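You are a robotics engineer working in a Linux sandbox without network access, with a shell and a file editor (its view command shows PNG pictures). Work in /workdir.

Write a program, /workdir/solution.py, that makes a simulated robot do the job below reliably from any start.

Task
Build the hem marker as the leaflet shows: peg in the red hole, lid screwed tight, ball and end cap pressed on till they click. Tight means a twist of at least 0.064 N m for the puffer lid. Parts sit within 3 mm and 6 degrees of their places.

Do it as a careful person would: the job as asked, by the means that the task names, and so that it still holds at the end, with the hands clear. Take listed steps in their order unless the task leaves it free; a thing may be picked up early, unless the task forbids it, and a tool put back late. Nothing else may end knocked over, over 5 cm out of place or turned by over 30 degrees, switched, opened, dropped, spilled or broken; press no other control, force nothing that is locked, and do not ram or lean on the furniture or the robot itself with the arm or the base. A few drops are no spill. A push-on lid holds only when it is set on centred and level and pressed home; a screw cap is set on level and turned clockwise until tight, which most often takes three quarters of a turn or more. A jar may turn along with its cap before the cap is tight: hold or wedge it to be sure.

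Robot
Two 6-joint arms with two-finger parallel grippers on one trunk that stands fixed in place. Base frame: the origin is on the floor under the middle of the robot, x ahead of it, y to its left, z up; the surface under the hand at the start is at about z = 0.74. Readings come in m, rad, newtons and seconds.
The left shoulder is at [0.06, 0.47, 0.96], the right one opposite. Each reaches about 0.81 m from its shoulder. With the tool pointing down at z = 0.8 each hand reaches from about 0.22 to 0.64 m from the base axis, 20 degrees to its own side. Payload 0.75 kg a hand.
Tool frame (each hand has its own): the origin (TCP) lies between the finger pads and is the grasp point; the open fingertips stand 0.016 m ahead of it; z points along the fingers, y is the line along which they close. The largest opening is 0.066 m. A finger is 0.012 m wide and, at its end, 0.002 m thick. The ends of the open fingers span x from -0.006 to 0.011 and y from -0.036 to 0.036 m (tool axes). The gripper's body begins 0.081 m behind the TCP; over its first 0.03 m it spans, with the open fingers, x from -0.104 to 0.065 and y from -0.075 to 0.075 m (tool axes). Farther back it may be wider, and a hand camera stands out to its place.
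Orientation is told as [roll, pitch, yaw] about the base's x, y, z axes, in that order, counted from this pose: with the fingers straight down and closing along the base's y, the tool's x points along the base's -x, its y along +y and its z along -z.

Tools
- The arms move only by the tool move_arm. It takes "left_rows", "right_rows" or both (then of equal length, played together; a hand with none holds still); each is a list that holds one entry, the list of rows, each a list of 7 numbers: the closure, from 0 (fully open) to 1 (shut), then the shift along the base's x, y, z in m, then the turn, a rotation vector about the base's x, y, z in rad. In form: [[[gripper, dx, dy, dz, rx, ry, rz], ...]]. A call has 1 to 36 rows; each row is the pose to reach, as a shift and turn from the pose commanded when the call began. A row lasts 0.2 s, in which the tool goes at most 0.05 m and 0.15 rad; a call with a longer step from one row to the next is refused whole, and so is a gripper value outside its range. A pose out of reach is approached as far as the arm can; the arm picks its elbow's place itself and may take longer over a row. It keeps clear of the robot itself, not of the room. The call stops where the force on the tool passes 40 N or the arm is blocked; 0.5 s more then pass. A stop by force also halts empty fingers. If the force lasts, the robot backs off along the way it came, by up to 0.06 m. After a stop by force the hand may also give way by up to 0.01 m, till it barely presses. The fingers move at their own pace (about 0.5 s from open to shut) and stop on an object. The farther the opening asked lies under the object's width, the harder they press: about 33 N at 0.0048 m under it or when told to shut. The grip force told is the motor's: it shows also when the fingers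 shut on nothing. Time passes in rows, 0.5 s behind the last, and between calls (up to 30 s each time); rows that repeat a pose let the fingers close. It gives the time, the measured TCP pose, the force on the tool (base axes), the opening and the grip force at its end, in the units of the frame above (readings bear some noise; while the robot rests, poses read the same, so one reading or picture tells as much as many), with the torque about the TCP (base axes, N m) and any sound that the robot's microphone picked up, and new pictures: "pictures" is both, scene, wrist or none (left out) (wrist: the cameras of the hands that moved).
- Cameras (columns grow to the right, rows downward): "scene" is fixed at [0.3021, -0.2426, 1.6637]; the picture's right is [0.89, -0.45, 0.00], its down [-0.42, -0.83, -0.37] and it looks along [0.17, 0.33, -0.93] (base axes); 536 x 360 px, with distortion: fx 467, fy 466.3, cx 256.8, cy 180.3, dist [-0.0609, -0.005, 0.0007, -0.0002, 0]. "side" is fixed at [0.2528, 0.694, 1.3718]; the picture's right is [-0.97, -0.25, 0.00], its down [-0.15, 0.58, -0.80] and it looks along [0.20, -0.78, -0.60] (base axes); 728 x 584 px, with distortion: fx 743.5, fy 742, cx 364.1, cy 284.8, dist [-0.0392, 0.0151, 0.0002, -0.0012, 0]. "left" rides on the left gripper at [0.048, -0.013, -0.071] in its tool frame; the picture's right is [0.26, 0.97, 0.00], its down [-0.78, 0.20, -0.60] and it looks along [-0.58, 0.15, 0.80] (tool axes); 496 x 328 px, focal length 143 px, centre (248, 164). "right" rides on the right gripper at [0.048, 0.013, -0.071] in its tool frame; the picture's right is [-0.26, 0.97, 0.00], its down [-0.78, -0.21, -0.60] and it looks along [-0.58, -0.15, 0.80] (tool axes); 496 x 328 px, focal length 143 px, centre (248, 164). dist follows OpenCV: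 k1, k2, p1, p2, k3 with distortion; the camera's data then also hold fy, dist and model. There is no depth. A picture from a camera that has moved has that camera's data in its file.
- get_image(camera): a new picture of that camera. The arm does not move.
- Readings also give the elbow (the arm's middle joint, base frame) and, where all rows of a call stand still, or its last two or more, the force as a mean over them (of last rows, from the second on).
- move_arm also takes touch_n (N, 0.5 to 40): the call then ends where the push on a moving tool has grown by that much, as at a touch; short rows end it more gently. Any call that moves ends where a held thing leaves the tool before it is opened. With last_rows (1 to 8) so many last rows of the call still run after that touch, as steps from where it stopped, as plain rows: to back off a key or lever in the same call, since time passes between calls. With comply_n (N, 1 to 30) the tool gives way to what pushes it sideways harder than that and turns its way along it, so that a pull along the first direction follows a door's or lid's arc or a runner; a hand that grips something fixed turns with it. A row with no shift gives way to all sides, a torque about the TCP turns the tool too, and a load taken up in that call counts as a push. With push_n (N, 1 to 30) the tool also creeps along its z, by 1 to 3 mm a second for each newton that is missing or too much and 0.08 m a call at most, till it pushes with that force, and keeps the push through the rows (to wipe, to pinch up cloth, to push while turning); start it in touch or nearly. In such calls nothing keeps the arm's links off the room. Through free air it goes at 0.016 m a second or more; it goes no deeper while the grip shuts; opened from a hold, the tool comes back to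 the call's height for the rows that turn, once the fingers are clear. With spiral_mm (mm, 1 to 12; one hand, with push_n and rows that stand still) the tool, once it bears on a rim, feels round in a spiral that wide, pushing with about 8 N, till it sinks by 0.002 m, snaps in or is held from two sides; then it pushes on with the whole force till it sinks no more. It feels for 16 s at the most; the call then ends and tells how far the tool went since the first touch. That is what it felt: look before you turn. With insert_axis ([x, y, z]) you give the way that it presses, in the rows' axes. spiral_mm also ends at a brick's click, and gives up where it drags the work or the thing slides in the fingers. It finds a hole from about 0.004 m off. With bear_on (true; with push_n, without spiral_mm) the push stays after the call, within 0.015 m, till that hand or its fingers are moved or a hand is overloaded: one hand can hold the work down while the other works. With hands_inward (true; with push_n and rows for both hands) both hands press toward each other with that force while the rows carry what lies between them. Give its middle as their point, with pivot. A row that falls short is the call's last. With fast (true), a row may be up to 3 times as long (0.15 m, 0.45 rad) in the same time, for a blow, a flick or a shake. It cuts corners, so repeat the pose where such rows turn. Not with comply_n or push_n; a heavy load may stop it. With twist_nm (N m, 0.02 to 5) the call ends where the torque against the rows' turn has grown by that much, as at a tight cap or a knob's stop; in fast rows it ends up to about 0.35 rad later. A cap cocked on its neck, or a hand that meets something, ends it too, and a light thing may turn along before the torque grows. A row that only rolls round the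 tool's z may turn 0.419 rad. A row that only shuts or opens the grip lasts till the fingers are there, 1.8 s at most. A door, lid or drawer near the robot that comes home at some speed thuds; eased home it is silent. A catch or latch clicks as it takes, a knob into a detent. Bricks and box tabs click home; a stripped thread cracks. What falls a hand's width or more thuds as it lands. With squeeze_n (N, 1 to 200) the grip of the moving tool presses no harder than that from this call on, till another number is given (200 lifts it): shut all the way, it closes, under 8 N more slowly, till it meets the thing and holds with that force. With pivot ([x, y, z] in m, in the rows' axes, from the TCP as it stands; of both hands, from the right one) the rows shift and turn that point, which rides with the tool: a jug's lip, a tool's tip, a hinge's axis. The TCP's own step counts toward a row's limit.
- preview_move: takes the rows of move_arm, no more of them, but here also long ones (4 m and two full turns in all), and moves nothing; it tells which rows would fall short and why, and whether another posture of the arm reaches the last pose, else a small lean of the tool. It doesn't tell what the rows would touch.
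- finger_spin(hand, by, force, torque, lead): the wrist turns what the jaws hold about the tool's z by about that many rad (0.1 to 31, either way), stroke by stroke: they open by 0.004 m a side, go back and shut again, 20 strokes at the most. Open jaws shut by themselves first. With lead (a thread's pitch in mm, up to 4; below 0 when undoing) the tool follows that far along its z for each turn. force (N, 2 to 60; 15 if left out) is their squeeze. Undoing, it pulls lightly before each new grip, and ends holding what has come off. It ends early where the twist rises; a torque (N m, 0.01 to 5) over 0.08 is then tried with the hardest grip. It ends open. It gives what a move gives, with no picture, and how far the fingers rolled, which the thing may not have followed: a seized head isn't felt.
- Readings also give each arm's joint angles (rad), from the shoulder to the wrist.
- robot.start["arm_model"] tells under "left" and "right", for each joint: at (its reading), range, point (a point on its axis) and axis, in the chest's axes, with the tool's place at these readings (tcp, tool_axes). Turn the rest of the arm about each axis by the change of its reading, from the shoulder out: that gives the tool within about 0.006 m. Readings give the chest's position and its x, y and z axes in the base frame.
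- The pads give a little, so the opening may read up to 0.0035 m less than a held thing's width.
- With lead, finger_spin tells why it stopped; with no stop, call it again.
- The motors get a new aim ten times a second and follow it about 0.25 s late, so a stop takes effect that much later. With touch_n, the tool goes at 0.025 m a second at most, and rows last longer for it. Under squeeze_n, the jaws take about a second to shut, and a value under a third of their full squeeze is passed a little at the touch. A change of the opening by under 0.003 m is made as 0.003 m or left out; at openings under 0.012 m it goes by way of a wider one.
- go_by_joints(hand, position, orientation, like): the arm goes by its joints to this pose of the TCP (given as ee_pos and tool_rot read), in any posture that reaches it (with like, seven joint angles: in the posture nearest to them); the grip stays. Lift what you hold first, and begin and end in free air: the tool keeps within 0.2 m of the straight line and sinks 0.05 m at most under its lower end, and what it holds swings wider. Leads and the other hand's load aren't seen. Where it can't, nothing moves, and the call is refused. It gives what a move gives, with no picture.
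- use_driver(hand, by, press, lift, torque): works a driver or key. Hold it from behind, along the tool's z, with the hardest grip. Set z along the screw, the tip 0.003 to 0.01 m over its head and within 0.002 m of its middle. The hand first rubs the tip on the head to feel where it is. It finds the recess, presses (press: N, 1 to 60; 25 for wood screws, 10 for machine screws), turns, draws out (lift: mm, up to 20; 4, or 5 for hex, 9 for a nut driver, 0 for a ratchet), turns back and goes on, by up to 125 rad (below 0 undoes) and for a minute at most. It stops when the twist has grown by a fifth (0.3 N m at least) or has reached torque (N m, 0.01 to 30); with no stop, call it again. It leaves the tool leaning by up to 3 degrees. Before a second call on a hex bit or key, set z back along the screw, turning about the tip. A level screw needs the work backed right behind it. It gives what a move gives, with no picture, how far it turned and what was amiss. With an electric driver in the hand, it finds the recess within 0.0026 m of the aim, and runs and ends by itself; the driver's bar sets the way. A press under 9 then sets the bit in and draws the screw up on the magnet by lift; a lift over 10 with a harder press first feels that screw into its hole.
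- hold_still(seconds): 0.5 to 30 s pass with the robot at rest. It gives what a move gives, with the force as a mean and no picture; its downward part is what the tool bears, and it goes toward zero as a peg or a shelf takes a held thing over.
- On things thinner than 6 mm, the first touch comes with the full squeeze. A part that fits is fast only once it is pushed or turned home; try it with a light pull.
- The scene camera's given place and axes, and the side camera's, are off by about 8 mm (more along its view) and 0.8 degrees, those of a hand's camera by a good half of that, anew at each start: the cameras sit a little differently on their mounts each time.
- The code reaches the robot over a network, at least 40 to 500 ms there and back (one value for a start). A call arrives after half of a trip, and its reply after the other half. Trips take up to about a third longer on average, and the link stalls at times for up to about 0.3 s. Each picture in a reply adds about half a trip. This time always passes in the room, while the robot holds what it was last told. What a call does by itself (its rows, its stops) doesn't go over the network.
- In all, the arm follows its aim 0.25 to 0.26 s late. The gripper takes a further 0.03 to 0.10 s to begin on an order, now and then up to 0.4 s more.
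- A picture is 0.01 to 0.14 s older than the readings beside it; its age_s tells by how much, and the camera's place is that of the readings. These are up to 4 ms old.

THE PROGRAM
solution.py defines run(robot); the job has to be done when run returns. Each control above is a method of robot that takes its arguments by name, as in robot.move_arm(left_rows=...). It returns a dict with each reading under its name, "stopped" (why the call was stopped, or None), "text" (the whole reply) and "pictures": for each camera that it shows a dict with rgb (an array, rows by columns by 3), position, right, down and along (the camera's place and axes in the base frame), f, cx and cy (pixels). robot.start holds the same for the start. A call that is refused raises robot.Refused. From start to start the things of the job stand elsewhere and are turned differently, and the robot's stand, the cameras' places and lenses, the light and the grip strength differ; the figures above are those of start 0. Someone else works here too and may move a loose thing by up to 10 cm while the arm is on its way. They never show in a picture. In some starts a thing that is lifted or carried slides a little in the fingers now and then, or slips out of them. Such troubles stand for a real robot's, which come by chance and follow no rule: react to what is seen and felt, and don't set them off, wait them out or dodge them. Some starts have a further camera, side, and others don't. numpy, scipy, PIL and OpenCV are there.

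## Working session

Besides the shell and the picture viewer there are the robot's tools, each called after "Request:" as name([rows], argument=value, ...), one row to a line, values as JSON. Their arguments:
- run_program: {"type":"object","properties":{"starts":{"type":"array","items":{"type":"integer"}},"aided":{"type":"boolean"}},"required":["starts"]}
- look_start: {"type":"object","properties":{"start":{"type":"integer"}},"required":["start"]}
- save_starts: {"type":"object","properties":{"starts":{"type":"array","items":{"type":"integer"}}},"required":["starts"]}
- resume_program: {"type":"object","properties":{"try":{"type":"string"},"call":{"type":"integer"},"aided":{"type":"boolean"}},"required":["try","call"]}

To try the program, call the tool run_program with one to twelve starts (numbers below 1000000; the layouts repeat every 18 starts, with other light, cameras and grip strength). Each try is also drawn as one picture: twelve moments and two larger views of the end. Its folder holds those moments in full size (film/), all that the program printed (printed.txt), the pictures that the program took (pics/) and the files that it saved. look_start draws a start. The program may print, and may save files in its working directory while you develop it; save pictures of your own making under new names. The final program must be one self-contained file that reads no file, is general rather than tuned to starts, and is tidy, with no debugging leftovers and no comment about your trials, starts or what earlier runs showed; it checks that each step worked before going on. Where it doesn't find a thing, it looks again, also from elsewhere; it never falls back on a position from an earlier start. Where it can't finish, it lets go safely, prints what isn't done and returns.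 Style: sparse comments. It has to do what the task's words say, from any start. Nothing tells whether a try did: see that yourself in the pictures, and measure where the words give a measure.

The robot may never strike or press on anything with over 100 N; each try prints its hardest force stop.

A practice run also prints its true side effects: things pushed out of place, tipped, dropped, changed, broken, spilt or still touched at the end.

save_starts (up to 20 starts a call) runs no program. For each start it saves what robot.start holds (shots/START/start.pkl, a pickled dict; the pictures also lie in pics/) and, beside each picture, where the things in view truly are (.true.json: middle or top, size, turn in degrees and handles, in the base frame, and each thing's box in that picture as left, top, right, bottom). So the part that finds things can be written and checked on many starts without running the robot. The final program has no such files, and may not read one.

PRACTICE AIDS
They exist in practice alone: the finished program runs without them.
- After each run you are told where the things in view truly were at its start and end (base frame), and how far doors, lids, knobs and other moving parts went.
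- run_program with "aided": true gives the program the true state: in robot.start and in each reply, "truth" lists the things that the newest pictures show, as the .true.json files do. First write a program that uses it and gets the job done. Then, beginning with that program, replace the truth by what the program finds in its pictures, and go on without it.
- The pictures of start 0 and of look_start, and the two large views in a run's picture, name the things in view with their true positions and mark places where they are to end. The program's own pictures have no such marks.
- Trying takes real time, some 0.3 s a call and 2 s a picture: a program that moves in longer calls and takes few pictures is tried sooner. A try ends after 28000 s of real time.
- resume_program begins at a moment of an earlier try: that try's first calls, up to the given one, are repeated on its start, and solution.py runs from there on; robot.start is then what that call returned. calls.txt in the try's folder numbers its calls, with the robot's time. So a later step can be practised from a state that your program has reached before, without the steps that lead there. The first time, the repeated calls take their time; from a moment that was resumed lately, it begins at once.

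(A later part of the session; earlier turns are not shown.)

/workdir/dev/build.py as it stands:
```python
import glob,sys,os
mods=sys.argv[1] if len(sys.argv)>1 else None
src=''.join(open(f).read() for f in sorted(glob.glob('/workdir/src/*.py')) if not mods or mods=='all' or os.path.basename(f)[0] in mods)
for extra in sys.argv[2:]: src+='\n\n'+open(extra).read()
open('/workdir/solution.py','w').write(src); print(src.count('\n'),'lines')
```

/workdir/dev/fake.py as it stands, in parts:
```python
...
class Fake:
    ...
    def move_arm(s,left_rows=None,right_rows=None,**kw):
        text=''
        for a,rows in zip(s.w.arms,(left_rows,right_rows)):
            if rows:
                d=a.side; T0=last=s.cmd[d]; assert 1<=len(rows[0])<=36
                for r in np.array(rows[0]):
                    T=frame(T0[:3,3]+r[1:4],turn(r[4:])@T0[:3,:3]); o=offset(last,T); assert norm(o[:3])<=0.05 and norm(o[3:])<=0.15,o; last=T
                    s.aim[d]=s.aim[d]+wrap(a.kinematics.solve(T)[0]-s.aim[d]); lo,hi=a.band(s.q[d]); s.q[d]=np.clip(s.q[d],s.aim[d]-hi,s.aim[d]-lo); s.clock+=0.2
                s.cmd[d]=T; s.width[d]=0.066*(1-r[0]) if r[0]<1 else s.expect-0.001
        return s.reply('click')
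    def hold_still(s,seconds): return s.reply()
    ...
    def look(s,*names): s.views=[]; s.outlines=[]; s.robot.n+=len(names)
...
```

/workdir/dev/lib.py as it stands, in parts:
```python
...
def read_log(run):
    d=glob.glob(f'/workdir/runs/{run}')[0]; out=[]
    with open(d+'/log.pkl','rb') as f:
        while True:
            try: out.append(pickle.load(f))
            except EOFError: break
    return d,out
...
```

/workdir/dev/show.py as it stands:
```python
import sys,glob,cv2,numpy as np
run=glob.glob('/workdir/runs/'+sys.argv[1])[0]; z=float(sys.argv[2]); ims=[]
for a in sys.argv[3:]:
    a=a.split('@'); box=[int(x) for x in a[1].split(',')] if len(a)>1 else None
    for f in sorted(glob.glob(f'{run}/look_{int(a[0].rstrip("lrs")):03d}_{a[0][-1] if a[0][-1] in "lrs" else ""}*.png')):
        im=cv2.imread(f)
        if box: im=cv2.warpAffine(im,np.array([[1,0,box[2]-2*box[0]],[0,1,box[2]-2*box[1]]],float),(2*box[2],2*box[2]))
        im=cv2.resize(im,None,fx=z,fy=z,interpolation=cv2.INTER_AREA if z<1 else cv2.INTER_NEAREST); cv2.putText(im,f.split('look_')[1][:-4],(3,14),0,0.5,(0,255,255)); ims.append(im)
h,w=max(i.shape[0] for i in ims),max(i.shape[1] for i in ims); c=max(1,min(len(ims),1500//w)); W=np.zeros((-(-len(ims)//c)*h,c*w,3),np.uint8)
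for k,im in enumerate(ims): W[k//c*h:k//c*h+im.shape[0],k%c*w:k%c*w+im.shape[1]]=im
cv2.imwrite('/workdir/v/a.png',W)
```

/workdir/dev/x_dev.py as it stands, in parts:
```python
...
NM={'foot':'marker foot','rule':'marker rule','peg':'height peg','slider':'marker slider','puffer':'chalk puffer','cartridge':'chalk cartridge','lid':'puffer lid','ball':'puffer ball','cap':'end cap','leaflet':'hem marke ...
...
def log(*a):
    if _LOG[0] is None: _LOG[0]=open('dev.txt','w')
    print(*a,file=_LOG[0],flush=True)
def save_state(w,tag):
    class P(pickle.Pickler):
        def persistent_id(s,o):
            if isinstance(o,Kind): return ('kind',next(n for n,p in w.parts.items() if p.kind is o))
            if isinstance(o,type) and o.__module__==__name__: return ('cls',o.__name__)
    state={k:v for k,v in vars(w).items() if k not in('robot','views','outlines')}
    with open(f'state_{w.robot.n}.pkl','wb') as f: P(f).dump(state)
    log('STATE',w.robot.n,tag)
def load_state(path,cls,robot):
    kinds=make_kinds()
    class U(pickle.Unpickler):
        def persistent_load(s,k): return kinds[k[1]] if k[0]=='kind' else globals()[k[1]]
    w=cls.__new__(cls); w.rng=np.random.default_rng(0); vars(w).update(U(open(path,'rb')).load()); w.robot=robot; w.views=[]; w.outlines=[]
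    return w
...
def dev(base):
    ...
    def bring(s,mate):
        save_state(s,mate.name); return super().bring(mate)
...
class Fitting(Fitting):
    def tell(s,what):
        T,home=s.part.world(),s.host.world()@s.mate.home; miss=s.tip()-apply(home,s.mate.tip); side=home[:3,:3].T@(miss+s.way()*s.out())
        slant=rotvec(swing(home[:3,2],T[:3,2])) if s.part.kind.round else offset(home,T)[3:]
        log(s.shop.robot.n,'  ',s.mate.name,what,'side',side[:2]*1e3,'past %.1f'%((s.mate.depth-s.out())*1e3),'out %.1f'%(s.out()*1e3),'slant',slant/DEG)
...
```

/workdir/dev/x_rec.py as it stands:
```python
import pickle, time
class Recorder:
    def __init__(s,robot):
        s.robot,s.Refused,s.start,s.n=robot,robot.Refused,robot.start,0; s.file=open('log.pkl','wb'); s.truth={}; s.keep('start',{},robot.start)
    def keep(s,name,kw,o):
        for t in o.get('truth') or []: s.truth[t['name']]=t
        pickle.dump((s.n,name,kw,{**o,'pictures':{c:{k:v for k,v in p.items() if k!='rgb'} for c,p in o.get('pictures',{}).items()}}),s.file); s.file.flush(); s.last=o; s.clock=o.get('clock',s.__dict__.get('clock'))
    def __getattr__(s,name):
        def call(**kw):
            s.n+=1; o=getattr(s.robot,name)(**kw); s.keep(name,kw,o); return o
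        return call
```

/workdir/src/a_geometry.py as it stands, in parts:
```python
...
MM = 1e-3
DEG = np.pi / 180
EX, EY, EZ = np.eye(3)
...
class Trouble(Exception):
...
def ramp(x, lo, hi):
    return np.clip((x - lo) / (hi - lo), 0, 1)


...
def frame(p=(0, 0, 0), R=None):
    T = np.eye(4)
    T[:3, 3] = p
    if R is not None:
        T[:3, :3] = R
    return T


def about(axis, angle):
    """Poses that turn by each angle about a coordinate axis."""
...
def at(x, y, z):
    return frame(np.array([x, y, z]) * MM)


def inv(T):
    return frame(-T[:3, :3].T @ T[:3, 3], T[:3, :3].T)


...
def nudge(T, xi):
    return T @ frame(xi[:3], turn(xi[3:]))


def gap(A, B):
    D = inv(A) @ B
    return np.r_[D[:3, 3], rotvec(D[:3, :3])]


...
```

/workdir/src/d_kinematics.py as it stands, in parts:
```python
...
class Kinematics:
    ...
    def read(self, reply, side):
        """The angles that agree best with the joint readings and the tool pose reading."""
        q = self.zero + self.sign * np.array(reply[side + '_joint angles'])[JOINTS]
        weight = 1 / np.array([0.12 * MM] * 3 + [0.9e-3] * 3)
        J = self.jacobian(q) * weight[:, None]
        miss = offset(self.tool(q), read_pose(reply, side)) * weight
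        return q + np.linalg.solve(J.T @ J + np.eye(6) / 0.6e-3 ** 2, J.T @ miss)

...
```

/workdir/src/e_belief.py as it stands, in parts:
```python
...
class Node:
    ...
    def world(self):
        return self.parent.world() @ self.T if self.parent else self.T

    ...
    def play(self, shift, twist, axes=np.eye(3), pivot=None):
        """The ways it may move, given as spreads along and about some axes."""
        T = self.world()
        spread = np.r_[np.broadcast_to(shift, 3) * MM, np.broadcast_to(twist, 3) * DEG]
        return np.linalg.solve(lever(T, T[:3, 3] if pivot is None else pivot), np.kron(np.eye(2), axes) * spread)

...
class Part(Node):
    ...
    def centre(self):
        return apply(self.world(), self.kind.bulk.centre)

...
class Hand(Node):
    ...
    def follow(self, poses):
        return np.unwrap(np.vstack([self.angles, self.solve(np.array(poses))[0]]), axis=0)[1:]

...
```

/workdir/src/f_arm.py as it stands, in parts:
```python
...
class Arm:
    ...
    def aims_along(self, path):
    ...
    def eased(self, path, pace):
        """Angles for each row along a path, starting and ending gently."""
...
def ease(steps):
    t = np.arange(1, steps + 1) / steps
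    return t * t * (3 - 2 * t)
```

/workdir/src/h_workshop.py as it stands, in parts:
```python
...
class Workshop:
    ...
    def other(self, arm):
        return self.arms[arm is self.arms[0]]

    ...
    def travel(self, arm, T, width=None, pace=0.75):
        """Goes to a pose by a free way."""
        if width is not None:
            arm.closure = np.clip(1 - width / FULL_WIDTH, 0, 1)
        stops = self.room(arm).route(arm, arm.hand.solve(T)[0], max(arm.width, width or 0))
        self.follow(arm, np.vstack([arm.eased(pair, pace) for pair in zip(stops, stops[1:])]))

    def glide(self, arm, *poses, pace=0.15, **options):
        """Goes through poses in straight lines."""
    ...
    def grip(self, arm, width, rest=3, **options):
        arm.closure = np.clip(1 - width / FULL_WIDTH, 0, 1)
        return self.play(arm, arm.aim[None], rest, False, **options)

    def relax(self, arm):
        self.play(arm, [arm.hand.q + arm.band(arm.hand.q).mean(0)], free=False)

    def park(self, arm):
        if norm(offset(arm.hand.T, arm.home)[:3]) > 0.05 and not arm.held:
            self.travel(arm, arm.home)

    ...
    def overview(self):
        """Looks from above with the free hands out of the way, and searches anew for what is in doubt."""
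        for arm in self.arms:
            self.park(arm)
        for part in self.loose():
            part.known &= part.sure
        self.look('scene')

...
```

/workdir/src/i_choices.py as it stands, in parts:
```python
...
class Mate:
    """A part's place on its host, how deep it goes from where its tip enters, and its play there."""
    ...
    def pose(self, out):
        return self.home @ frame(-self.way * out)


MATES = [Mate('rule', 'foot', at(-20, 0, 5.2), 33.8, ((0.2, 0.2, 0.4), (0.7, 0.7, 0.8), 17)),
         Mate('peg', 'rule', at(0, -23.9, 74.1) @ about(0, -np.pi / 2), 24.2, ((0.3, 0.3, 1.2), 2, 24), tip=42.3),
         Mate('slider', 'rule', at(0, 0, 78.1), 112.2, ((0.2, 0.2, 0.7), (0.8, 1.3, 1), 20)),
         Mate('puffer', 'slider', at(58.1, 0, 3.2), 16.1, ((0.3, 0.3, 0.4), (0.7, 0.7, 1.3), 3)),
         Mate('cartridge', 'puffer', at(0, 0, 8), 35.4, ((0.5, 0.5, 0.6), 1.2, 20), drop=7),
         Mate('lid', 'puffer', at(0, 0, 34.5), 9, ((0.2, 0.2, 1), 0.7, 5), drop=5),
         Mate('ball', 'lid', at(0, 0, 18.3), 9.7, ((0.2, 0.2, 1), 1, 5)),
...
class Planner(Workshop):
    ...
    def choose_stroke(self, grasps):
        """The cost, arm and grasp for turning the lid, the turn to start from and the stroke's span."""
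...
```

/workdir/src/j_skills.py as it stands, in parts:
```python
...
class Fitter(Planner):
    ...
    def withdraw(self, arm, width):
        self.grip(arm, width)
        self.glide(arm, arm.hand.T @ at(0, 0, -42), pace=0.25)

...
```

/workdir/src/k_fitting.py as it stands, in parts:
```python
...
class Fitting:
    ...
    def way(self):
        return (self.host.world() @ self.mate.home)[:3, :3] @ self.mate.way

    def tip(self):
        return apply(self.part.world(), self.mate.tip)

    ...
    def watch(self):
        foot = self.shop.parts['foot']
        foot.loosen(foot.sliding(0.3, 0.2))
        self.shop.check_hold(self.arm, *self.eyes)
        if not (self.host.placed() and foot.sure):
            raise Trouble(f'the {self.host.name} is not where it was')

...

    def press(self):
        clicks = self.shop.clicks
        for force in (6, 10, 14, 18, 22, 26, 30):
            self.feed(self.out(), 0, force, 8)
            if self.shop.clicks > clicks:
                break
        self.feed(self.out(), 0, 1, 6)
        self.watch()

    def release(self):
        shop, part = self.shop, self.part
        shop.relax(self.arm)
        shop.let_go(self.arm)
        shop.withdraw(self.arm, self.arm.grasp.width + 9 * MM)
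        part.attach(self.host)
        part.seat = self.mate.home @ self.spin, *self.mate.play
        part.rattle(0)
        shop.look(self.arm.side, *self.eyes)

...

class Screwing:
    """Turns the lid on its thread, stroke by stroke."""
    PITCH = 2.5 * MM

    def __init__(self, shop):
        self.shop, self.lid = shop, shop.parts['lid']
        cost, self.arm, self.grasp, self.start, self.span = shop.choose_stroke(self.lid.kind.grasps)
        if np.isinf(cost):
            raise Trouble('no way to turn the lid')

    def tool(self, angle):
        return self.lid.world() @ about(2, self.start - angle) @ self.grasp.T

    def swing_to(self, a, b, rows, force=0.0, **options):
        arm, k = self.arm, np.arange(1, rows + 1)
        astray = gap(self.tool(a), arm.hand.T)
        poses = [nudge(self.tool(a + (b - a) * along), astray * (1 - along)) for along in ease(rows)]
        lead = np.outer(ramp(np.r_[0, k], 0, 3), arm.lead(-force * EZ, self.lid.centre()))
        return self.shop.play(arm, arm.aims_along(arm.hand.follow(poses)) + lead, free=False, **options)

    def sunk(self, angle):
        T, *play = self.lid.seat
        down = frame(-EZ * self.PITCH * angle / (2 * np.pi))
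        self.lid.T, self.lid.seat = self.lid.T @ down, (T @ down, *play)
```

```bash
cd /workdir; grep -v '^STATE' runs/020_start13/dev.txt | cut -c1-190 | sed 's/\. */ /g; s/  */ /g' | tail -120 | grep -v ' look '
```

```text
289 PICK lid right z [-0 0 4 -0 9] at [ 459 5 -209 5 740 1] t 632 cpu 2
297 held [ 0 4 -0 2 0 7 -0 4 0 0 4] width 28 5
297 FIT lid right tool z [-0 1 0 4 -0 9]
299 lid seen side [0 2 0 1] past -19 4 out 28 4 slant [0 5 0 3 0 ]
303 lid seen side [-2 9 1 ] past -19 2 out 28 2 slant [-0 2 0 4 0 ]
306 lid seen side [0 5 0 1] past -5 1 out 14 1 slant [-0 7 0 1 0 ]
307 lid feed(8 5 r1 6 f1 0) F[-1 1 -2 ] side [ 1 -1 2] past -0 2 out 9 2 slant [ 0 1 -0 -0 ]
308 lid feed(8 5 r2 6 f1 5) F[-4 -3 3 ] side [1 1 1 ] past 0 9 out 8 1 slant [ 0 2 0 -0 ]
309 lid feed(8 1 r3 6 f2 0) F[-5 -2 1 ] side [ 0 6 -1 6] past 4 2 out 4 8 slant [-0 3 -0 0 ]
311 lid seen side [0 1 0 1] past 4 2 out 4 8 slant [-1 5 -0 4 0 ]
316 lid free side [-0 -0 ] past 4 9 out 4 1 slant [-0 7 -0 0 ]
lid [ 469 -133 879 ] y-90 t2 | puf [ 469 -142 846 ] y-86 t2
STROKE right -344 99999999999994 59 99999999999999 [-0 1 0 2 -1 ]
323 before [-1 3 1 4 0 9] lid z 39 1 lid [ 469 -133 879 ] y-90 t2 | puf [ 469 -142 846 ] y-86 t2
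 shut 29 4 9 8 [-10 -40 -30 ] lid [ 469 -133 879 ] y-90 t2
 turn [ 70 -20 20 ] gap6 9 0 F [ 4 3 -0 ] lid [ 466 -134 879 ] y-150 t2 | puf [ 466 -143 846 ] y-88 t2 | foo [466 -92 760 ] y-85 t0
330 before [ 0 5 -0 8 -0 2] lid z 38 7 lid [ 468 -133 879 ] y-147 t2 | puf [ 469 -142 846 ] y-85 t2
 shut 29 0 9 0 [-50 -10 -60 ] lid [ 469 -132 879 ] y-147 t2
 turn [70 0 60 ] gap6 2 8 F [4 2 0 ] lid [ 468 -132 878 ] y152 t1 | puf [ 469 -142 846 ] y-87 t1 | foo [466 -92 760 ] y-85 t0
337 before [1 2 0 2 1 2] lid z 38 9 lid [ 468 -133 878 ] y153 t2 | puf [ 469 -142 846 ] y-87 t2
 shut 29 1 9 0 [ 50 -80 90 ] lid [ 467 -133 879 ] y153 t2
 turn [110 -30 30 ] gap6 -2 1 F [2 2 0 ] lid [ 467 -133 878 ] y93 t1 | puf [ 467 -142 846 ] y-88 t1 | foo [466 -92 760 ] y-85 t0
344 before [ 0 9 -0 7 1 ] lid z 38 7 lid [ 469 -133 878 ] y94 t2 | puf [ 469 -142 846 ] y-87 t2
 shut 29 4 9 3 [-10 70 20 ] lid [ 470 -132 878 ] y94 t2
 turn [120 0 70 ] gap6 8 5 F [ 2 1 -1 ] lid [ 467 -133 878 ] y34 t2 | puf [ 467 -142 846 ] y-89 t2 | foo [466 -92 760 ] y-85 t0
351 before [1 2 0 5 1 ] lid z 38 1 lid [ 469 -133 878 ] y36 t2 | puf [ 469 -142 846 ] y-87 t2
 shut 28 6 8 8 [-60 80 40 ] lid [ 469 -132 878 ] y36 t2
 turn [ 0 140 60 ] gap6 6 1 F [4 4 0 ] lid [ 468 -132 877 ] y-24 t1 | puf [ 469 -142 846 ] y-87 t1 | foo [466 -92 760 ] y-85 t0
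358 before [1 0 8 0 5] lid z 37 8 lid [ 469 -132 877 ] y-24 t2 | puf [ 470 -142 846 ] y-87 t2
 shut 29 3 9 2 [-10 40 -70 ] lid [ 469 -132 878 ] y-24 t2
 turn [ 10 110 80 ] gap6 2 7 F [5 5 0 ] lid [ 469 -132 877 ] y-84 t2 | puf [ 470 -142 846 ] y-87 t2 | foo [466 -92 760 ] y-85 t0
365 before [-0 -0 2 0 6] lid z 37 4 lid [ 469 -132 877 ] y-84 t2 | puf [ 470 -142 846 ] y-87 t2
 shut 29 4 9 2 [ 30 -20 40 ] lid [ 470 -132 878 ] y-84 t2
 turn [110 -30 60 ] gap6 7 0 F [ 4 2 -1 ] lid [ 468 -133 877 ] y-144 t2 | puf [ 469 -142 846 ] y-88 t2 | foo [466 -92 760 ] y-85 t0
372 before [ 1 3 -0 3 1 ] lid z 37 0 lid [ 469 -133 877 ] y-143 t2 | puf [ 470 -142 846 ] y-87 t2
 shut 28 6 8 9 [-20 -90 70 ] lid [ 470 -132 877 ] y-142 t2
 turn [50 10 20 ] gap6 5 7 F [ 4 3 -0 ] lid [ 468 -133 876 ] y158 t2 | puf [ 469 -142 846 ] y-88 t2 | foo [466 -92 760 ] y-85 t0
379 before [0 2 0 4 0 7] lid z 36 6 lid [ 469 -133 876 ] y158 t2 | puf [ 469 -142 846 ] y-87 t2
 shut 29 3 9 2 [-30 -90 50 ] lid [ 469 -133 876 ] y158 t2
 turn [80 20 60 ] gap6 5 0 F [ 3 2 -1 ] lid [ 468 -133 876 ] y98 t1 | puf [ 468 -142 846 ] y-88 t1 | foo [466 -92 760 ] y-85 t0
386 before [ 0 6 0 -0 5] lid z 36 1 lid [ 469 -133 876 ] y99 t2 | puf [ 469 -142 846 ] y-87 t2
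 shut 29 3 9 0 [-50 100 -20 ] lid [ 470 -132 876 ] y99 t2
 turn [ 50 -70 90 ] gap6 7 5 F [ 2 3 -1 ] lid [ 468 -133 874 ] y39 t2 | puf [ 469 -143 844 ] y-87 t2 | foo [466 -92 760 ] y-85 t0
393 before [ 0 2 -0 1 -0 3] lid z 35 4 lid [ 469 -132 874 ] y40 t2 | puf [ 469 -142 845 ] y-87 t2
 shut 29 0 9 1 [-110 20 50 ] lid [ 469 -132 875 ] y40 t2
 turn [-20 120 80 ] gap6 3 9 F [6 5 1 ] lid [ 469 -133 874 ] y25 t2 | puf [ 470 -142 844 ] y-87 t2 | foo [466 -92 760 ] y-85 t0
 turn [60 0 50 ] gap6 -2 3 F [ 4 1 -1 ] lid [ 469 -133 874 ] y10 t2 | puf [ 470 -142 844 ] y-87 t2 | foo [466 -92 760 ] y-85 t0
 turn [ 40 -20 0 ] gap6 -0 8 F [6 4 0 ] lid [ 469 -133 874 ] y-5 t2 | puf [ 470 -142 844 ] y-87 t2 | foo [466 -92 760 ] y-85 t0
 turn [60 20 70 ] gap6 4 1 F [ 6 4 -0 ] lid [ 469 -132 874 ] y-20 t2 | puf [ 470 -142 845 ] y-87 t2 | foo [466 -92 760 ] y-85 t0
403 before [0 5 0 0 4] lid z 35 3 lid [ 469 -132 874 ] y-20 t2 | puf [ 470 -142 845 ] y-87 t2
 shut 29 4 8 9 [-40 -20 -50 ] lid [ 470 -132 874 ] y-19 t2
 turn [ 90 -40 70 ] gap6 7 9 F [8 4 1 ] lid [ 469 -133 874 ] y-34 t2 | puf [ 469 -142 845 ] y-88 t2 | foo [466 -92 760 ] y-85 t0
 turn [90 0 60 ] gap6 4 2 F [6 4 0 ] lid [ 469 -133 874 ] y-49 t2 | puf [ 469 -142 845 ] y-87 t2 | foo [466 -92 760 ] y-85 t0
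 turn [70 40 60 ] gap6 3 8 F [ 4 4 -0 ] lid [ 468 -133 874 ] y-64 t2 | puf [ 468 -142 844 ] y-88 t2 | foo [466 -92 760 ] y-85 t0
 turn [120 -10 120 ] gap6 8 2 F [ 2 2 -1 ] lid [ 467 -133 874 ] y-79 t1 | puf [ 467 -142 845 ] y-89 t2 | foo [466 -92 760 ] y-85 t0
413 before [1 0 8 0 7] lid z 35 0 lid [ 469 -132 874 ] y-77 t2 | puf [ 470 -142 845 ] y-87 t2
 shut 29 0 8 4 [-80 110 -60 ] lid [ 470 -132 874 ] y-77 t2
 turn [-100 20 210 ] gap6 12 3 F [6 4 0 ] lid [ 468 -132 874 ] y-86 t1 | puf [ 468 -142 845 ] y-90 t1 | foo [466 -92 760 ] y-85 t0
 turn [-40 110 240 ] gap6 10 7 F [2 2 1 ] lid [ 467 -131 875 ] y-95 t1 | puf [ 467 -141 846 ] y-90 t1 | foo [466 -92 760 ] y-85 t0
 turn [-10 50 190 ] gap6 4 8 F [6 5 0 ] lid [ 466 -132 874 ] y-95 t1 | puf [ 466 -142 846 ] y-91 t1 | foo [466 -92 760 ] y-85 t0
 turn [-10 30 100 ] gap6 12 2 F [ 3 2 -1 ] lid [ 466 -132 875 ] y-95 t1 | puf [ 466 -142 846 ] y-90 t1 | foo [466 -92 760 ] y-85 t0
423 before [0 8 0 1 0 ] lid z 35 1 lid [ 469 -132 874 ] y-91 t2 | puf [ 469 -142 845 ] y-87 t2
 shut 29 4 9 1 [30 70 60 ] lid [ 469 -133 874 ] y-91 t2
 turn [-10 110 80 ] gap6 7 5 F [4 2 1 ] lid [ 469 -132 874 ] y-94 t1 | puf [ 468 -142 845 ] y-89 t1 | foo [466 -92 760 ] y-86 t0
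 turn [ 10 130 250 ] gap6 4 0 F [4 3 1 ] lid [ 467 -131 874 ] y-96 t1 | puf [ 466 -141 846 ] y-91 t1 | foo [466 -92 760 ] y-86 t0
 turn [ 30 100 220 ] gap6 10 6 F [6 5 2 ] lid [ 466 -132 874 ] y-96 t2 | puf [ 466 -142 845 ] y-91 t2 | foo [466 -92 760 ] y-86 t0
 turn [ 80 -20 160 ] gap6 9 2 F [ 3 2 -1 ] lid [ 466 -132 874 ] y-96 t1 | puf [ 466 -142 845 ] y-91 t1 | foo [466 -92 760 ] y-86 t0
433 before [ 0 5 0 1 -1 ] lid z 35 1 lid [ 469 -132 874 ] y-92 t2 | puf [ 469 -142 845 ] y-87 t2
 shut 29 4 9 4 [ 70 -40 20 ] lid [ 470 -132 874 ] y-92 t2
 turn [ 90 -10 130 ] gap6 11 0 F [3 1 1 ] lid [ 469 -132 874 ] y-94 t2 | puf [ 469 -142 845 ] y-89 t2 | foo [466 -92 760 ] y-86 t0
 turn [ 0 100 230 ] gap6 17 7 F [6 3 1 ] lid [ 468 -132 874 ] y-95 t2 | puf [ 468 -142 845 ] y-90 t2 | foo [466 -92 760 ] y-86 t0
 turn [ 0 70 170 ] gap6 9 1 F [6 4 0 ] lid [ 466 -133 874 ] y-95 t2 | puf [ 466 -142 845 ] y-91 t2 | foo [466 -92 760 ] y-86 t0
 turn [-120 20 110 ] gap6 6 7 F [5 5 1 ] lid [ 466 -132 874 ] y-96 t1 | puf [ 466 -142 845 ] y-91 t1 | foo [466 -92 760 ] y-86 t0
lid z 34 8 lid [ 469 -132 874 ] y-92 t2 | puf [ 469 -142 845 ] y-87 t2
```

```bash
cd /workdir; python3 - <<'E'
p='src/i_choices.py'; s=open(p).read()
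s=s.replace("Mate('lid', 'puffer', at(0, 0, 34.5), 9, ((0.2, 0.2, 1), 0.7, 5), drop=5)","Mate('lid', 'puffer', at(0, 0, 34.8), 8.6, ((0.2, 0.2, 0.6), 0.7, 5), drop=4.5)")
open(p,'w').write(s)
p='src/k_fitting.py'; s=open(p).read()
a=s.index("    def press(self):"); b=s.index("    def release(self):")
s=s[:a]+'''    def press(self):
        shop, arm, clicks = self.shop, self.arm, self.shop.clicks
        shop.relax(arm)
        rest = arm.aim
        for force in range(4, 37, 4):
            if self.push(rest + arm.lead(force * self.way(), self.tip()))['stopped'] or shop.clicks > clicks:
                break
        self.push(rest + arm.lead(3 * self.way(), self.tip()))
        shop.relax(arm)
        self.watch()

    def push(self, aim):
        return self.shop.play(self.arm, self.arm.eased([self.arm.aim, aim], 0.2), 3, False)

'''+s[b:]
s=s.replace("part.seat = self.mate.home @ self.spin, *self.mate.play","part.seat = self.mate.pose(self.mate.drop * (part.name == 'lid')) @ self.spin, *self.mate.play")
s=s[:s.index("class Screwing:")]+'''class Screwing:
    """Turns the lid on its thread, stroke by stroke, with a grip that slips once the lid is tight."""
    PITCH, SQUEEZE, TWIST = 2.25 * MM, 10, 0.07

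    def __init__(self, shop, mate):
        self.shop, self.mate, self.lid = shop, mate, shop.parts[mate.name]
        cost, self.arm, self.grasp, self.start, self.span = shop.choose_stroke(self.lid.kind.grasps)
        self.wide = self.grasp.width + 10 * MM
        if np.isinf(cost):
            raise Trouble('no way to turn the lid')

    def tool(self, angle):
        return self.lid.world() @ about(2, self.start - angle) @ self.grasp.T

    def angle(self):
        return self.span / 2 - gap(self.tool(self.span / 2) @ inv(self.grasp.T), self.arm.hand.T @ inv(self.grasp.T))[5]

    def out(self):
        return (self.lid.T - self.mate.home)[2, 3]

    def sweep(self, end, force=0.0, **options):
        arm, begin = self.arm, self.angle()
        rows, astray = int(abs(end - begin) / 0.09) + 3, gap(self.tool(begin), arm.hand.T)
        poses = [nudge(self.tool(begin + (end - begin) * along), astray * (1 - along)) for along in ease(rows)]
        lead = np.outer(ramp(np.arange(rows + 1), 0, 3), arm.lead(-force * EZ, self.lid.centre()))
        return self.shop.play(arm, arm.aims_along(arm.hand.follow(poses)) + lead, free=False, **options)

    def stroke(self):
        """Grips, turns and lets go; tells whether the twist stopped it."""
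        shop, arm, lid = self.shop, self.arm, self.lid
        shop.glide(arm, self.tool(0), free=False)
        shop.grip(arm, 0, squeeze_n=self.SQUEEZE)
        held = abs(arm.width + MM - self.grasp.width) < 3 * MM
        stopped = held and self.sweep(self.span, 1.0, twist_nm=self.TWIST)['stopped']
        down = frame(-EZ * np.clip(self.PITCH * self.angle() / (2 * np.pi), 0, max(lid.seat[0][2, 3] - self.mate.home[2, 3], 0)))
        lid.T, lid.seat = down @ lid.T, (down @ lid.seat[0], *lid.seat[1:])
        shop.grip(arm, self.wide, squeeze_n=200)
        if not held:
            shop.withdraw(arm, self.wide)
            raise Trouble('the grip on the lid missed')
        return bool(stopped)

    def carry_out(self):
        shop, arm, firm = self.shop, self.arm, 0
        shop.park(shop.other(arm))
        shop.travel(arm, self.tool(0) @ at(0, 0, -40), self.wide)
        shop.look(arm.side)
        shop.glide(arm, self.tool(0), free=False)
        for _ in range(int(6 * np.pi / self.span)):
            shop.look(arm.side)
            firm = firm + 1 if self.stroke() and self.out() < 1.2 * MM else 0
            if firm == 2:
                break
            self.sweep(0)
        shop.withdraw(arm, self.wide)
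        return firm == 2
'''
open(p,'w').write(s)
p='dev/x_dev.py'; s=open(p).read()
s+='''    def push(s,aim):
        r=super().push(aim); s.tell('push F%s w%.1f %s'%(s.arm.force.round(),s.arm.width*1e3,tr(s.shop,s.mate.name,'foot'))); return r
def tr(w,*names):
    T=w.robot.truth; return ' | '.join('%s %s y%d t%s'%(n[:3],(np.array(T[NM[n]]['centre'])*1e3).astype(int),T[NM[n]]['yaw'],T[NM[n]].get('tilt')) for n in names if NM[n] in T)
class Screwing(Screwing):
    def sweep(s,end,force=0.0,**k):
        r=super().sweep(end,force,**k)
        if force: log(s.shop.robot.n,'   stroke %d/%d'%(s.angle()/DEG,s.span/DEG),'out %.1f'%(s.out()*1e3),'tq %d'%(r[s.arm.side+'_wrist_torque'][2]*1e3),'w%.1f'%(s.arm.width*1e3),r['stopped'],tr(s.shop,'lid','puffer','foot'))
        return r
    def carry_out(s):
        save_state(s.shop,'screw'); log('SCREW',s.arm.side,s.tool(0)[:3,2]); return super().carry_out()
'''
open(p,'w').write(s)
E
cat > dev/x_exp.py <<'E'
RESUME='/workdir/runs/020_start13/state_393.pkl'
def run(robot):
    r=Recorder(robot); w=load_state(RESUME,dev(Fitter),r); r.n=int(RESUME.split('_')[-1][:-4])
    try:
        lid=w.parts['lid']; lid.seat=(at(0,0,35.5),*MATES[5].play); lid.T=at(0,0,35.5)
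        w.withdraw(w.arms[1],40*MM)
        log(Screwing(w,MATES[5]).carry_out())
        for m in MATES[6:]:
            for k in range(3):
                if w.bring(m): break
            log(tr(w,m.name,m.host),w.parts[m.name].T[:3,3]*1e3)
        w.overview(); save_state(w,'end')
    except Exception:
        log(traceback.format_exc()); print(traceback.format_exc().splitlines()[-1])
E
sed -i "s/        return s.reply('click')/        return s.reply('click' if s.rng.random()<0.1 else '')/" dev/fake.py
python3 dev/build.py all dev/x_rec.py dev/x_dev.py dev/x_exp.py; time python3 dev/fake.py 12500 | grep -v -e look -e REPLY | cut -c1-150 | awk 'NR%3==0'
```

```text
2077 lines
402    stroke 74/74 out 0.7 tq 0 w29.0 None lid [0 0 0] y0 tNone | puf [0 0 0] y0 tNone | foo [0 0 0] y0 tNone
420    stroke 74/74 out 0.0 tq 0 w29.0 None lid [0 0 0] y0 tNone | puf [0 0 0] y0 tNone | foo [0 0 0] y0 tNone
438    stroke 74/74 out 0.0 tq 0 w29.0 None lid [0 0 0] y0 tNone | puf [0 0 0] y0 tNone | foo [0 0 0] y0 tNone
456    stroke 74/74 out 0.0 tq 0 w29.0 None lid [0 0 0] y0 tNone | puf [0 0 0] y0 tNone | foo [0 0 0] y0 tNone
474    stroke 74/74 out 0.0 tq 0 w29.0 None lid [0 0 0] y0 tNone | puf [0 0 0] y0 tNone | foo [0 0 0] y0 tNone
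STATE 484 ball
494 FIT ball right tool z [-0.1  1.  -0.3]
504    ball seen side [0.1 0. ] past -5.0 out 14.7 slant [0. 0. 0.]
508    ball feed(0.0 r0.6 f1.0) F[0 0 0] side [ 0.5 -0.7] past 12.5 out -2.8 slant [-0.3  0.2  0. ]
513    ball push F[0 0 0] w40.0 bal [0 0 0] y0 tNone | foo [0 0 0] y0 tNone side [ 4.  -3.3] past 26.8 out -17.1 slant [-2.   0.9  0. ]
516    ball push F[0 0 0] w40.0 bal [0 0 0] y0 tNone | foo [0 0 0] y0 tNone side [ 11.4 -12.1] past 58.4 out -48.7 slant [-5.3  3.3  0.1]
519    ball push F[0 0 0] w40.0 bal [0 0 0] y0 tNone | foo [0 0 0] y0 tNone side [ 19.  -20.8] past 87.1 out -77.4 slant [-8.2  5.4  0.1]
524    ball seen side [ 3.4 -5.9] past 28.7 out -19.0 slant [-1.6  1.8  0. ]
STATE 529 cap
543 FIT cap right tool z [ 0.1  0.4 -0.9]
554    cap seen side [0. 0.] past -5.0 out 12.7 slant [-0.  0.  0.]
558    cap feed(0.0 r0.6 f1.0) F[0 0 0] side [ 0.7 -0.7] past 10.8 out -3.1 slant [-0.3  0.3  0. ]
563    cap push F[0 0 0] w20.4 cap [0 0 0] y0 tNone | foo [0 0 0] y0 tNone side [ 4.6 -4.9] past 26.2 out -18.5 slant [-1.9  1.8  0. ]
566    cap push F[0 0 0] w20.4 cap [0 0 0] y0 tNone | foo [0 0 0] y0 tNone side [ 13.2 -13.8] past 60.9 out -53.2 slant [-5.2  4.9  0.1]
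569    cap push F[0 0 0] w20.4 cap [0 0 0] y0 tNone | foo [0 0 0] y0 tNone side [ 21.6 -22.5] past 92.1 out -84.4 slant [-8.   7.5  0.1]
574    cap seen side [ 4.5 -4.4] past 29.5 out -21.8 slant [-2.   1.9  0. ]
STATE 584 end
real	0m5.888s
user	0m7.714s
sys	0m0.208s
```

Request:
resume_program(try="020_start13", call=393, aided=true)

```text
start 13: the program ran to its end; ended at 1080 s after 73 calls; force stops 0; side effects: marker bulb is still touched; picture: runs/021_start13/film.png
truly, at the start (base frame, m): marker foot middle [0.466, -0.092, 0.76], turned -85.0 degrees; marker rule middle [0.335, -0.069, 0.76], turned 173.0 degrees; height peg middle [0.355, 0.159, 0.761], turned -46.0 degrees; marker slider middle [0.462, 0.184, 0.761], turned 11.0 degrees; chalk puffer middle [0.371, -0.216, 0.762], turned -51.0 degrees; chalk cartridge middle [0.511, -0.244, 0.762], turned 162.0 degrees; puffer lid middle [0.454, -0.213, 0.754], turned -93.0 degrees; puffer ball middle [0.376, -0.305, 0.759], turned 130.0 degrees; end cap middle [0.393, 0.017, 0.748], turned 40.0 degrees; rule rest middle [0.336, -0.065, 0.747], turned -97.0 degrees; hem marker leaflet middle [0.648, 0.052, 0.873], turned -90.0 degrees; largest tulle tier middle [0.48, -0.46, 0.796], turned 90.0 degrees; neck ruff middle [0.295, -0.445, 0.745], turned 90.0 degrees; model bodice middle [0.284, -0.545, 0.78], turned -90.0 degrees
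truly, at the end (base frame, m): marker foot middle [0.466, -0.092, 0.76], turned -85.0 degrees; marker rule middle [0.465, -0.074, 0.845], turned -85.0 degrees; height peg middle [0.457, -0.074, 0.82], turned -85.0 degrees; marker slider middle [0.468, -0.105, 0.842], turned -85.0 degrees; chalk puffer middle [0.471, -0.142, 0.845], turned -85.0 degrees; chalk cartridge middle [0.471, -0.133, 0.853], turned 107.0 degrees; puffer lid middle [0.471, -0.133, 0.874], turned -90.0 degrees; puffer ball middle [0.472, -0.133, 0.916], turned -176.0 degrees; end cap middle [0.393, 0.017, 0.748], turned 40.0 degrees; rule rest middle [0.336, -0.065, 0.747], turned -97.0 degrees; hem marker leaflet middle [0.648, 0.052, 0.873], turned -90.0 degrees; largest tulle tier middle [0.48, -0.46, 0.796], turned 90.0 degrees; neck ruff middle [0.295, -0.445, 0.745], turned 90.0 degrees
truly, parts that move: door lever turns from 0 (shut) to 40 (open) degrees: -0 at the start, -0 to -0 on the way, -0 at the end
<run_path>.Trouble: the ball does not go in
```

```bash
cd /workdir; cat > dev/lg.sh <<'E'
#!/bin/bash
# lg.sh RUN [grep -v pattern]
cat /workdir/runs/$1/dev.txt | sed -E 's/([0-9])\.( |\])/\1\2/g; s/  +/ /g; s/\[ /[/g; s/ \]/]/g; s/-0([] ])/0\1/g' | grep -v -E "${2:-^STATE}" | cut -c1-${3:-200}
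E
chmod +x dev/lg.sh; dev/lg.sh 021_start13
```

```text
SCREW right [-0.1 0.2 -1]
397 look r foo 0.94/217 rul 0.92/94 sli 0.83/154 puf 0.96/113 lid 0.97/88 cap 1.00/15
399 look r foo 0.97/235 rul 0.93/116 sli 0.97/150 puf 0.90/146 lid 0.91/119
402 stroke 74/74 out 0.9 tq 60 w29.1 None lid [467 -132 874] y-35 t1 | puf [467 -142 845] y-89 t1 | foo [466 -92 760] y-85 t0
405 look r foo 0.97/234 rul 0.93/115 sli 0.97/148 puf 0.89/145 lid 0.91/120
408 REPLY stopped in row 17 (right hand): the torque grew by the amount asked; the commanded pose is now the measured one []
408 stroke 68/74 out 0.5 tq -50 w29.0 stopped in row 17 (right hand): the torque grew by the amount asked; the commanded pose is now the measured one lid [467 -131 874] y-93 t1 | puf [467 -141 845] y-
411 look r foo 0.98/233 rul 0.91/115 sli 0.82/178 puf 0.90/139 lid 0.94/106
414 REPLY stopped in row 8 (right hand): the held thing left the tool; the commanded pose is now the measured one []
414 stroke 24/74 out 0.5 tq 0 w5.4 stopped in row 8 (right hand): the held thing left the tool; the commanded pose is now the measured one lid [472 -132 874] y-90 t2 | puf [472 -142 845] y-85 t2 | foo
True
419 look s foo 0.89/162 rul 0.97/39 sli 0.94/81 puf 0.81/30 lid 0.98/31 bal 0.80/31
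419 PICK ball right z [-0.1 -0.1 -1] at [363.5 -320.4 755.6] t 932 cpu 4
421 look r foo 0.99/148 sli 0.95/139 bal 0.94/82
423 look r foo 1.00/160 bal 0.92/99
427 look r foo 1.00/39 bal 0.95/90
427 held [1.8 0.5 -10 0.9 -0.5 -0.7] width 37.1
427 FIT ball right tool z [-0.1 1 -0.3]
429 look r rul 0.96/66 lid 0.78/114 bal 0.97/89
429 ball seen side [0.1 1.9] past -28.7 out 38.4 slant [-1.8 -0.4 0]
434 look r l foo 0.90/431 rul 0.96/179 peg 0.70/49 sli 0.88/317 puf 0.76/105 lid 0.85/237 bal 0.95/170
434 ball seen side [3.7 0.8] past -25.8 out 35.5 slant [-5.6 -0.1 0.1]
437 look r l foo 0.91/425 rul 0.98/166 peg 0.74/48 sli 0.86/306 puf 0.72/114 lid 0.73/249 bal 0.88/194
437 ball seen side [-0.9 4.8] past -14.7 out 24.4 slant [0.1 -0.7 0]
438 ball feed(9.2 r1.6 f1.0) F[0 -1 1] side [-1.5 0.5] past -5.2 out 14.9 slant [0.5 0 0]
439 ball feed(9.2 r2.6 f1.5) F[-3 -1 1] side [-1.4 2.3] past -5.2 out 14.9 slant [0.2 -0.2 0]
440 ball feed(9.2 r3.6 f2.0) F[-4 -1 3] side [-0.7 2.3] past -3.9 out 13.6 slant [0 0.1 0]
442 look r l foo 0.94/429 rul 0.99/144 peg 0.76/41 sli 0.83/303 puf 0.79/195 lid 0.79/260 bal 0.92/201
442 ball seen side [-0.6 2.6] past -4.1 out 13.8 slant [0.3 0 0]
445 look r l foo 0.91/427 rul 0.99/145 peg 0.86/39 sli 0.86/303 puf 0.75/193 lid 0.77/261 bal 0.93/202
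445 ball seen side [-0.6 2.2] past -5.1 out 14.8 slant [0.4 1.2 0]
446 ball feed(9.2 r1.6 f1.0) F[1 1 1] side [-0.1 1.8] past -4.9 out 14.6 slant [0.2 0 0]
447 ball feed(9.2 r2.6 f1.5) F[1 0 2] side [-1 2.4] past -4.7 out 14.4 slant [0.3 -0.3 0]
448 ball feed(9.2 r3.6 f2.0) F[1 1 0] side [0.1 1] past -2.4 out 12.1 slant [-0.1 0 0]
450 look r l foo 0.91/433 rul 0.94/136 peg 0.89/46 sli 0.82/303 puf 0.80/220 lid 0.81/255 bal 0.94/203
450 ball seen side [0 0.5] past -1.8 out 11.5 slant [-0.3 -0.1 0]
453 look r l foo 0.92/432 rul 0.97/152 peg 0.90/38 sli 0.83/303 puf 0.77/160 lid 0.79/270 bal 0.88/200
453 ball seen side [-1.2 2.8] past -8.8 out 18.5 slant [0.1 0.6 0]
454 ball feed(9.2 r1.6 f1.0) F[-3 -1 1] side [0.2 3.6] past -6.4 out 16.1 slant [0.4 -0.1 0]
455 ball feed(9.2 r2.6 f1.5) F[-1 0 0] side [-1.7 2.9] past -4.5 out 14.2 slant [0.1 -0.2 0]
456 ball feed(9.2 r3.6 f2.0) F[4 2 -3] side [-0.8 0.5] past -4.9 out 14.6 slant [0.2 -0.1 0]
458 look r l foo 0.93/429 rul 0.96/134 peg 0.94/38 sli 0.82/300 puf 0.78/196 lid 0.81/261 bal 0.89/201
458 ball seen side [-0.9 0.3] past -4.8 out 14.5 slant [0.2 -0.4 0]
461 look r l foo 0.91/430 rul 0.94/143 peg 0.93/38 sli 0.84/302 puf 0.77/187 lid 0.78/262 bal 0.94/201
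461 ball seen side [-0.9 1.3] past -5.3 out 15.0 slant [0.5 0.3 0]
462 ball feed(9.2 r1.6 f1.0) F[0 1 1] side [-0.1 2.5] past -5.0 out 14.7 slant [0.6 0 0]
463 ball feed(9.2 r2.6 f1.5) F[2 -1 1] side [0.5 1] past -3.6 out 13.3 slant [0.2 -0.1 0]
464 ball feed(9.2 r3.6 f2.0) F[2 1 1] side [-1.3 0.6] past -3.1 out 12.8 slant [0.3 0.2 0]
466 look r l foo 0.92/430 rul 0.97/133 peg 0.91/38 sli 0.80/298 puf 0.80/205 lid 0.83/258 bal 0.93/202
466 ball seen side [-1 0.6] past -3.0 out 12.7 slant [0.4 0.6 0]
Traceback (most recent call last):
 File "solution.py", line 2073, in run
 if w.bring(m): break
 ~~~~~~~^^^
 File "solution.py", line 2037, in bring
 save_state(s,mate.name); return super().bring(mate)
 ~~~~~~~~~~~~~^^^^^^
 File "solution.py", line 1806, in bring
 Fitting(self, arm, mate, spins[costs.argmin()]).carry_out()
 ~~~~~~~~~~~~~~~~~~~~~~~~~~~~~~~~~~~~~~~~~~~~~~~~~~~~~~~~~^^
 File "solution.py", line 2050, in carry_out
 log(s.shop.robot.n,'FIT',s.mate.name,s.arm.side,'tool z',s.tool(0)[:3,2]); super().carry_out()
 ~~~~~~~~~~~~~~~~~^^
 File "solution.py", line 1910, in carry_out
 self.enter()
 ~~~~~~~~~~^^
 File "solution.py", line 1873, in enter
 raise Trouble(f'the {self.part.name} does not go in')
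<run_path>.Trouble: the ball does not go in
```

```bash
cd /workdir; python3 dev/show.py 021_start13 1.5 450l@248,164,240 450r@248,164,240; python3 - <<'E'
import sys; sys.path.insert(0,'/workdir/dev')
from lib import *
d,L=read_log('021_start13')
for n,m,kw,o in L:
    if n in (15,21): print(o['text'][:1500]); print()
E
```

```text
(no output)
```

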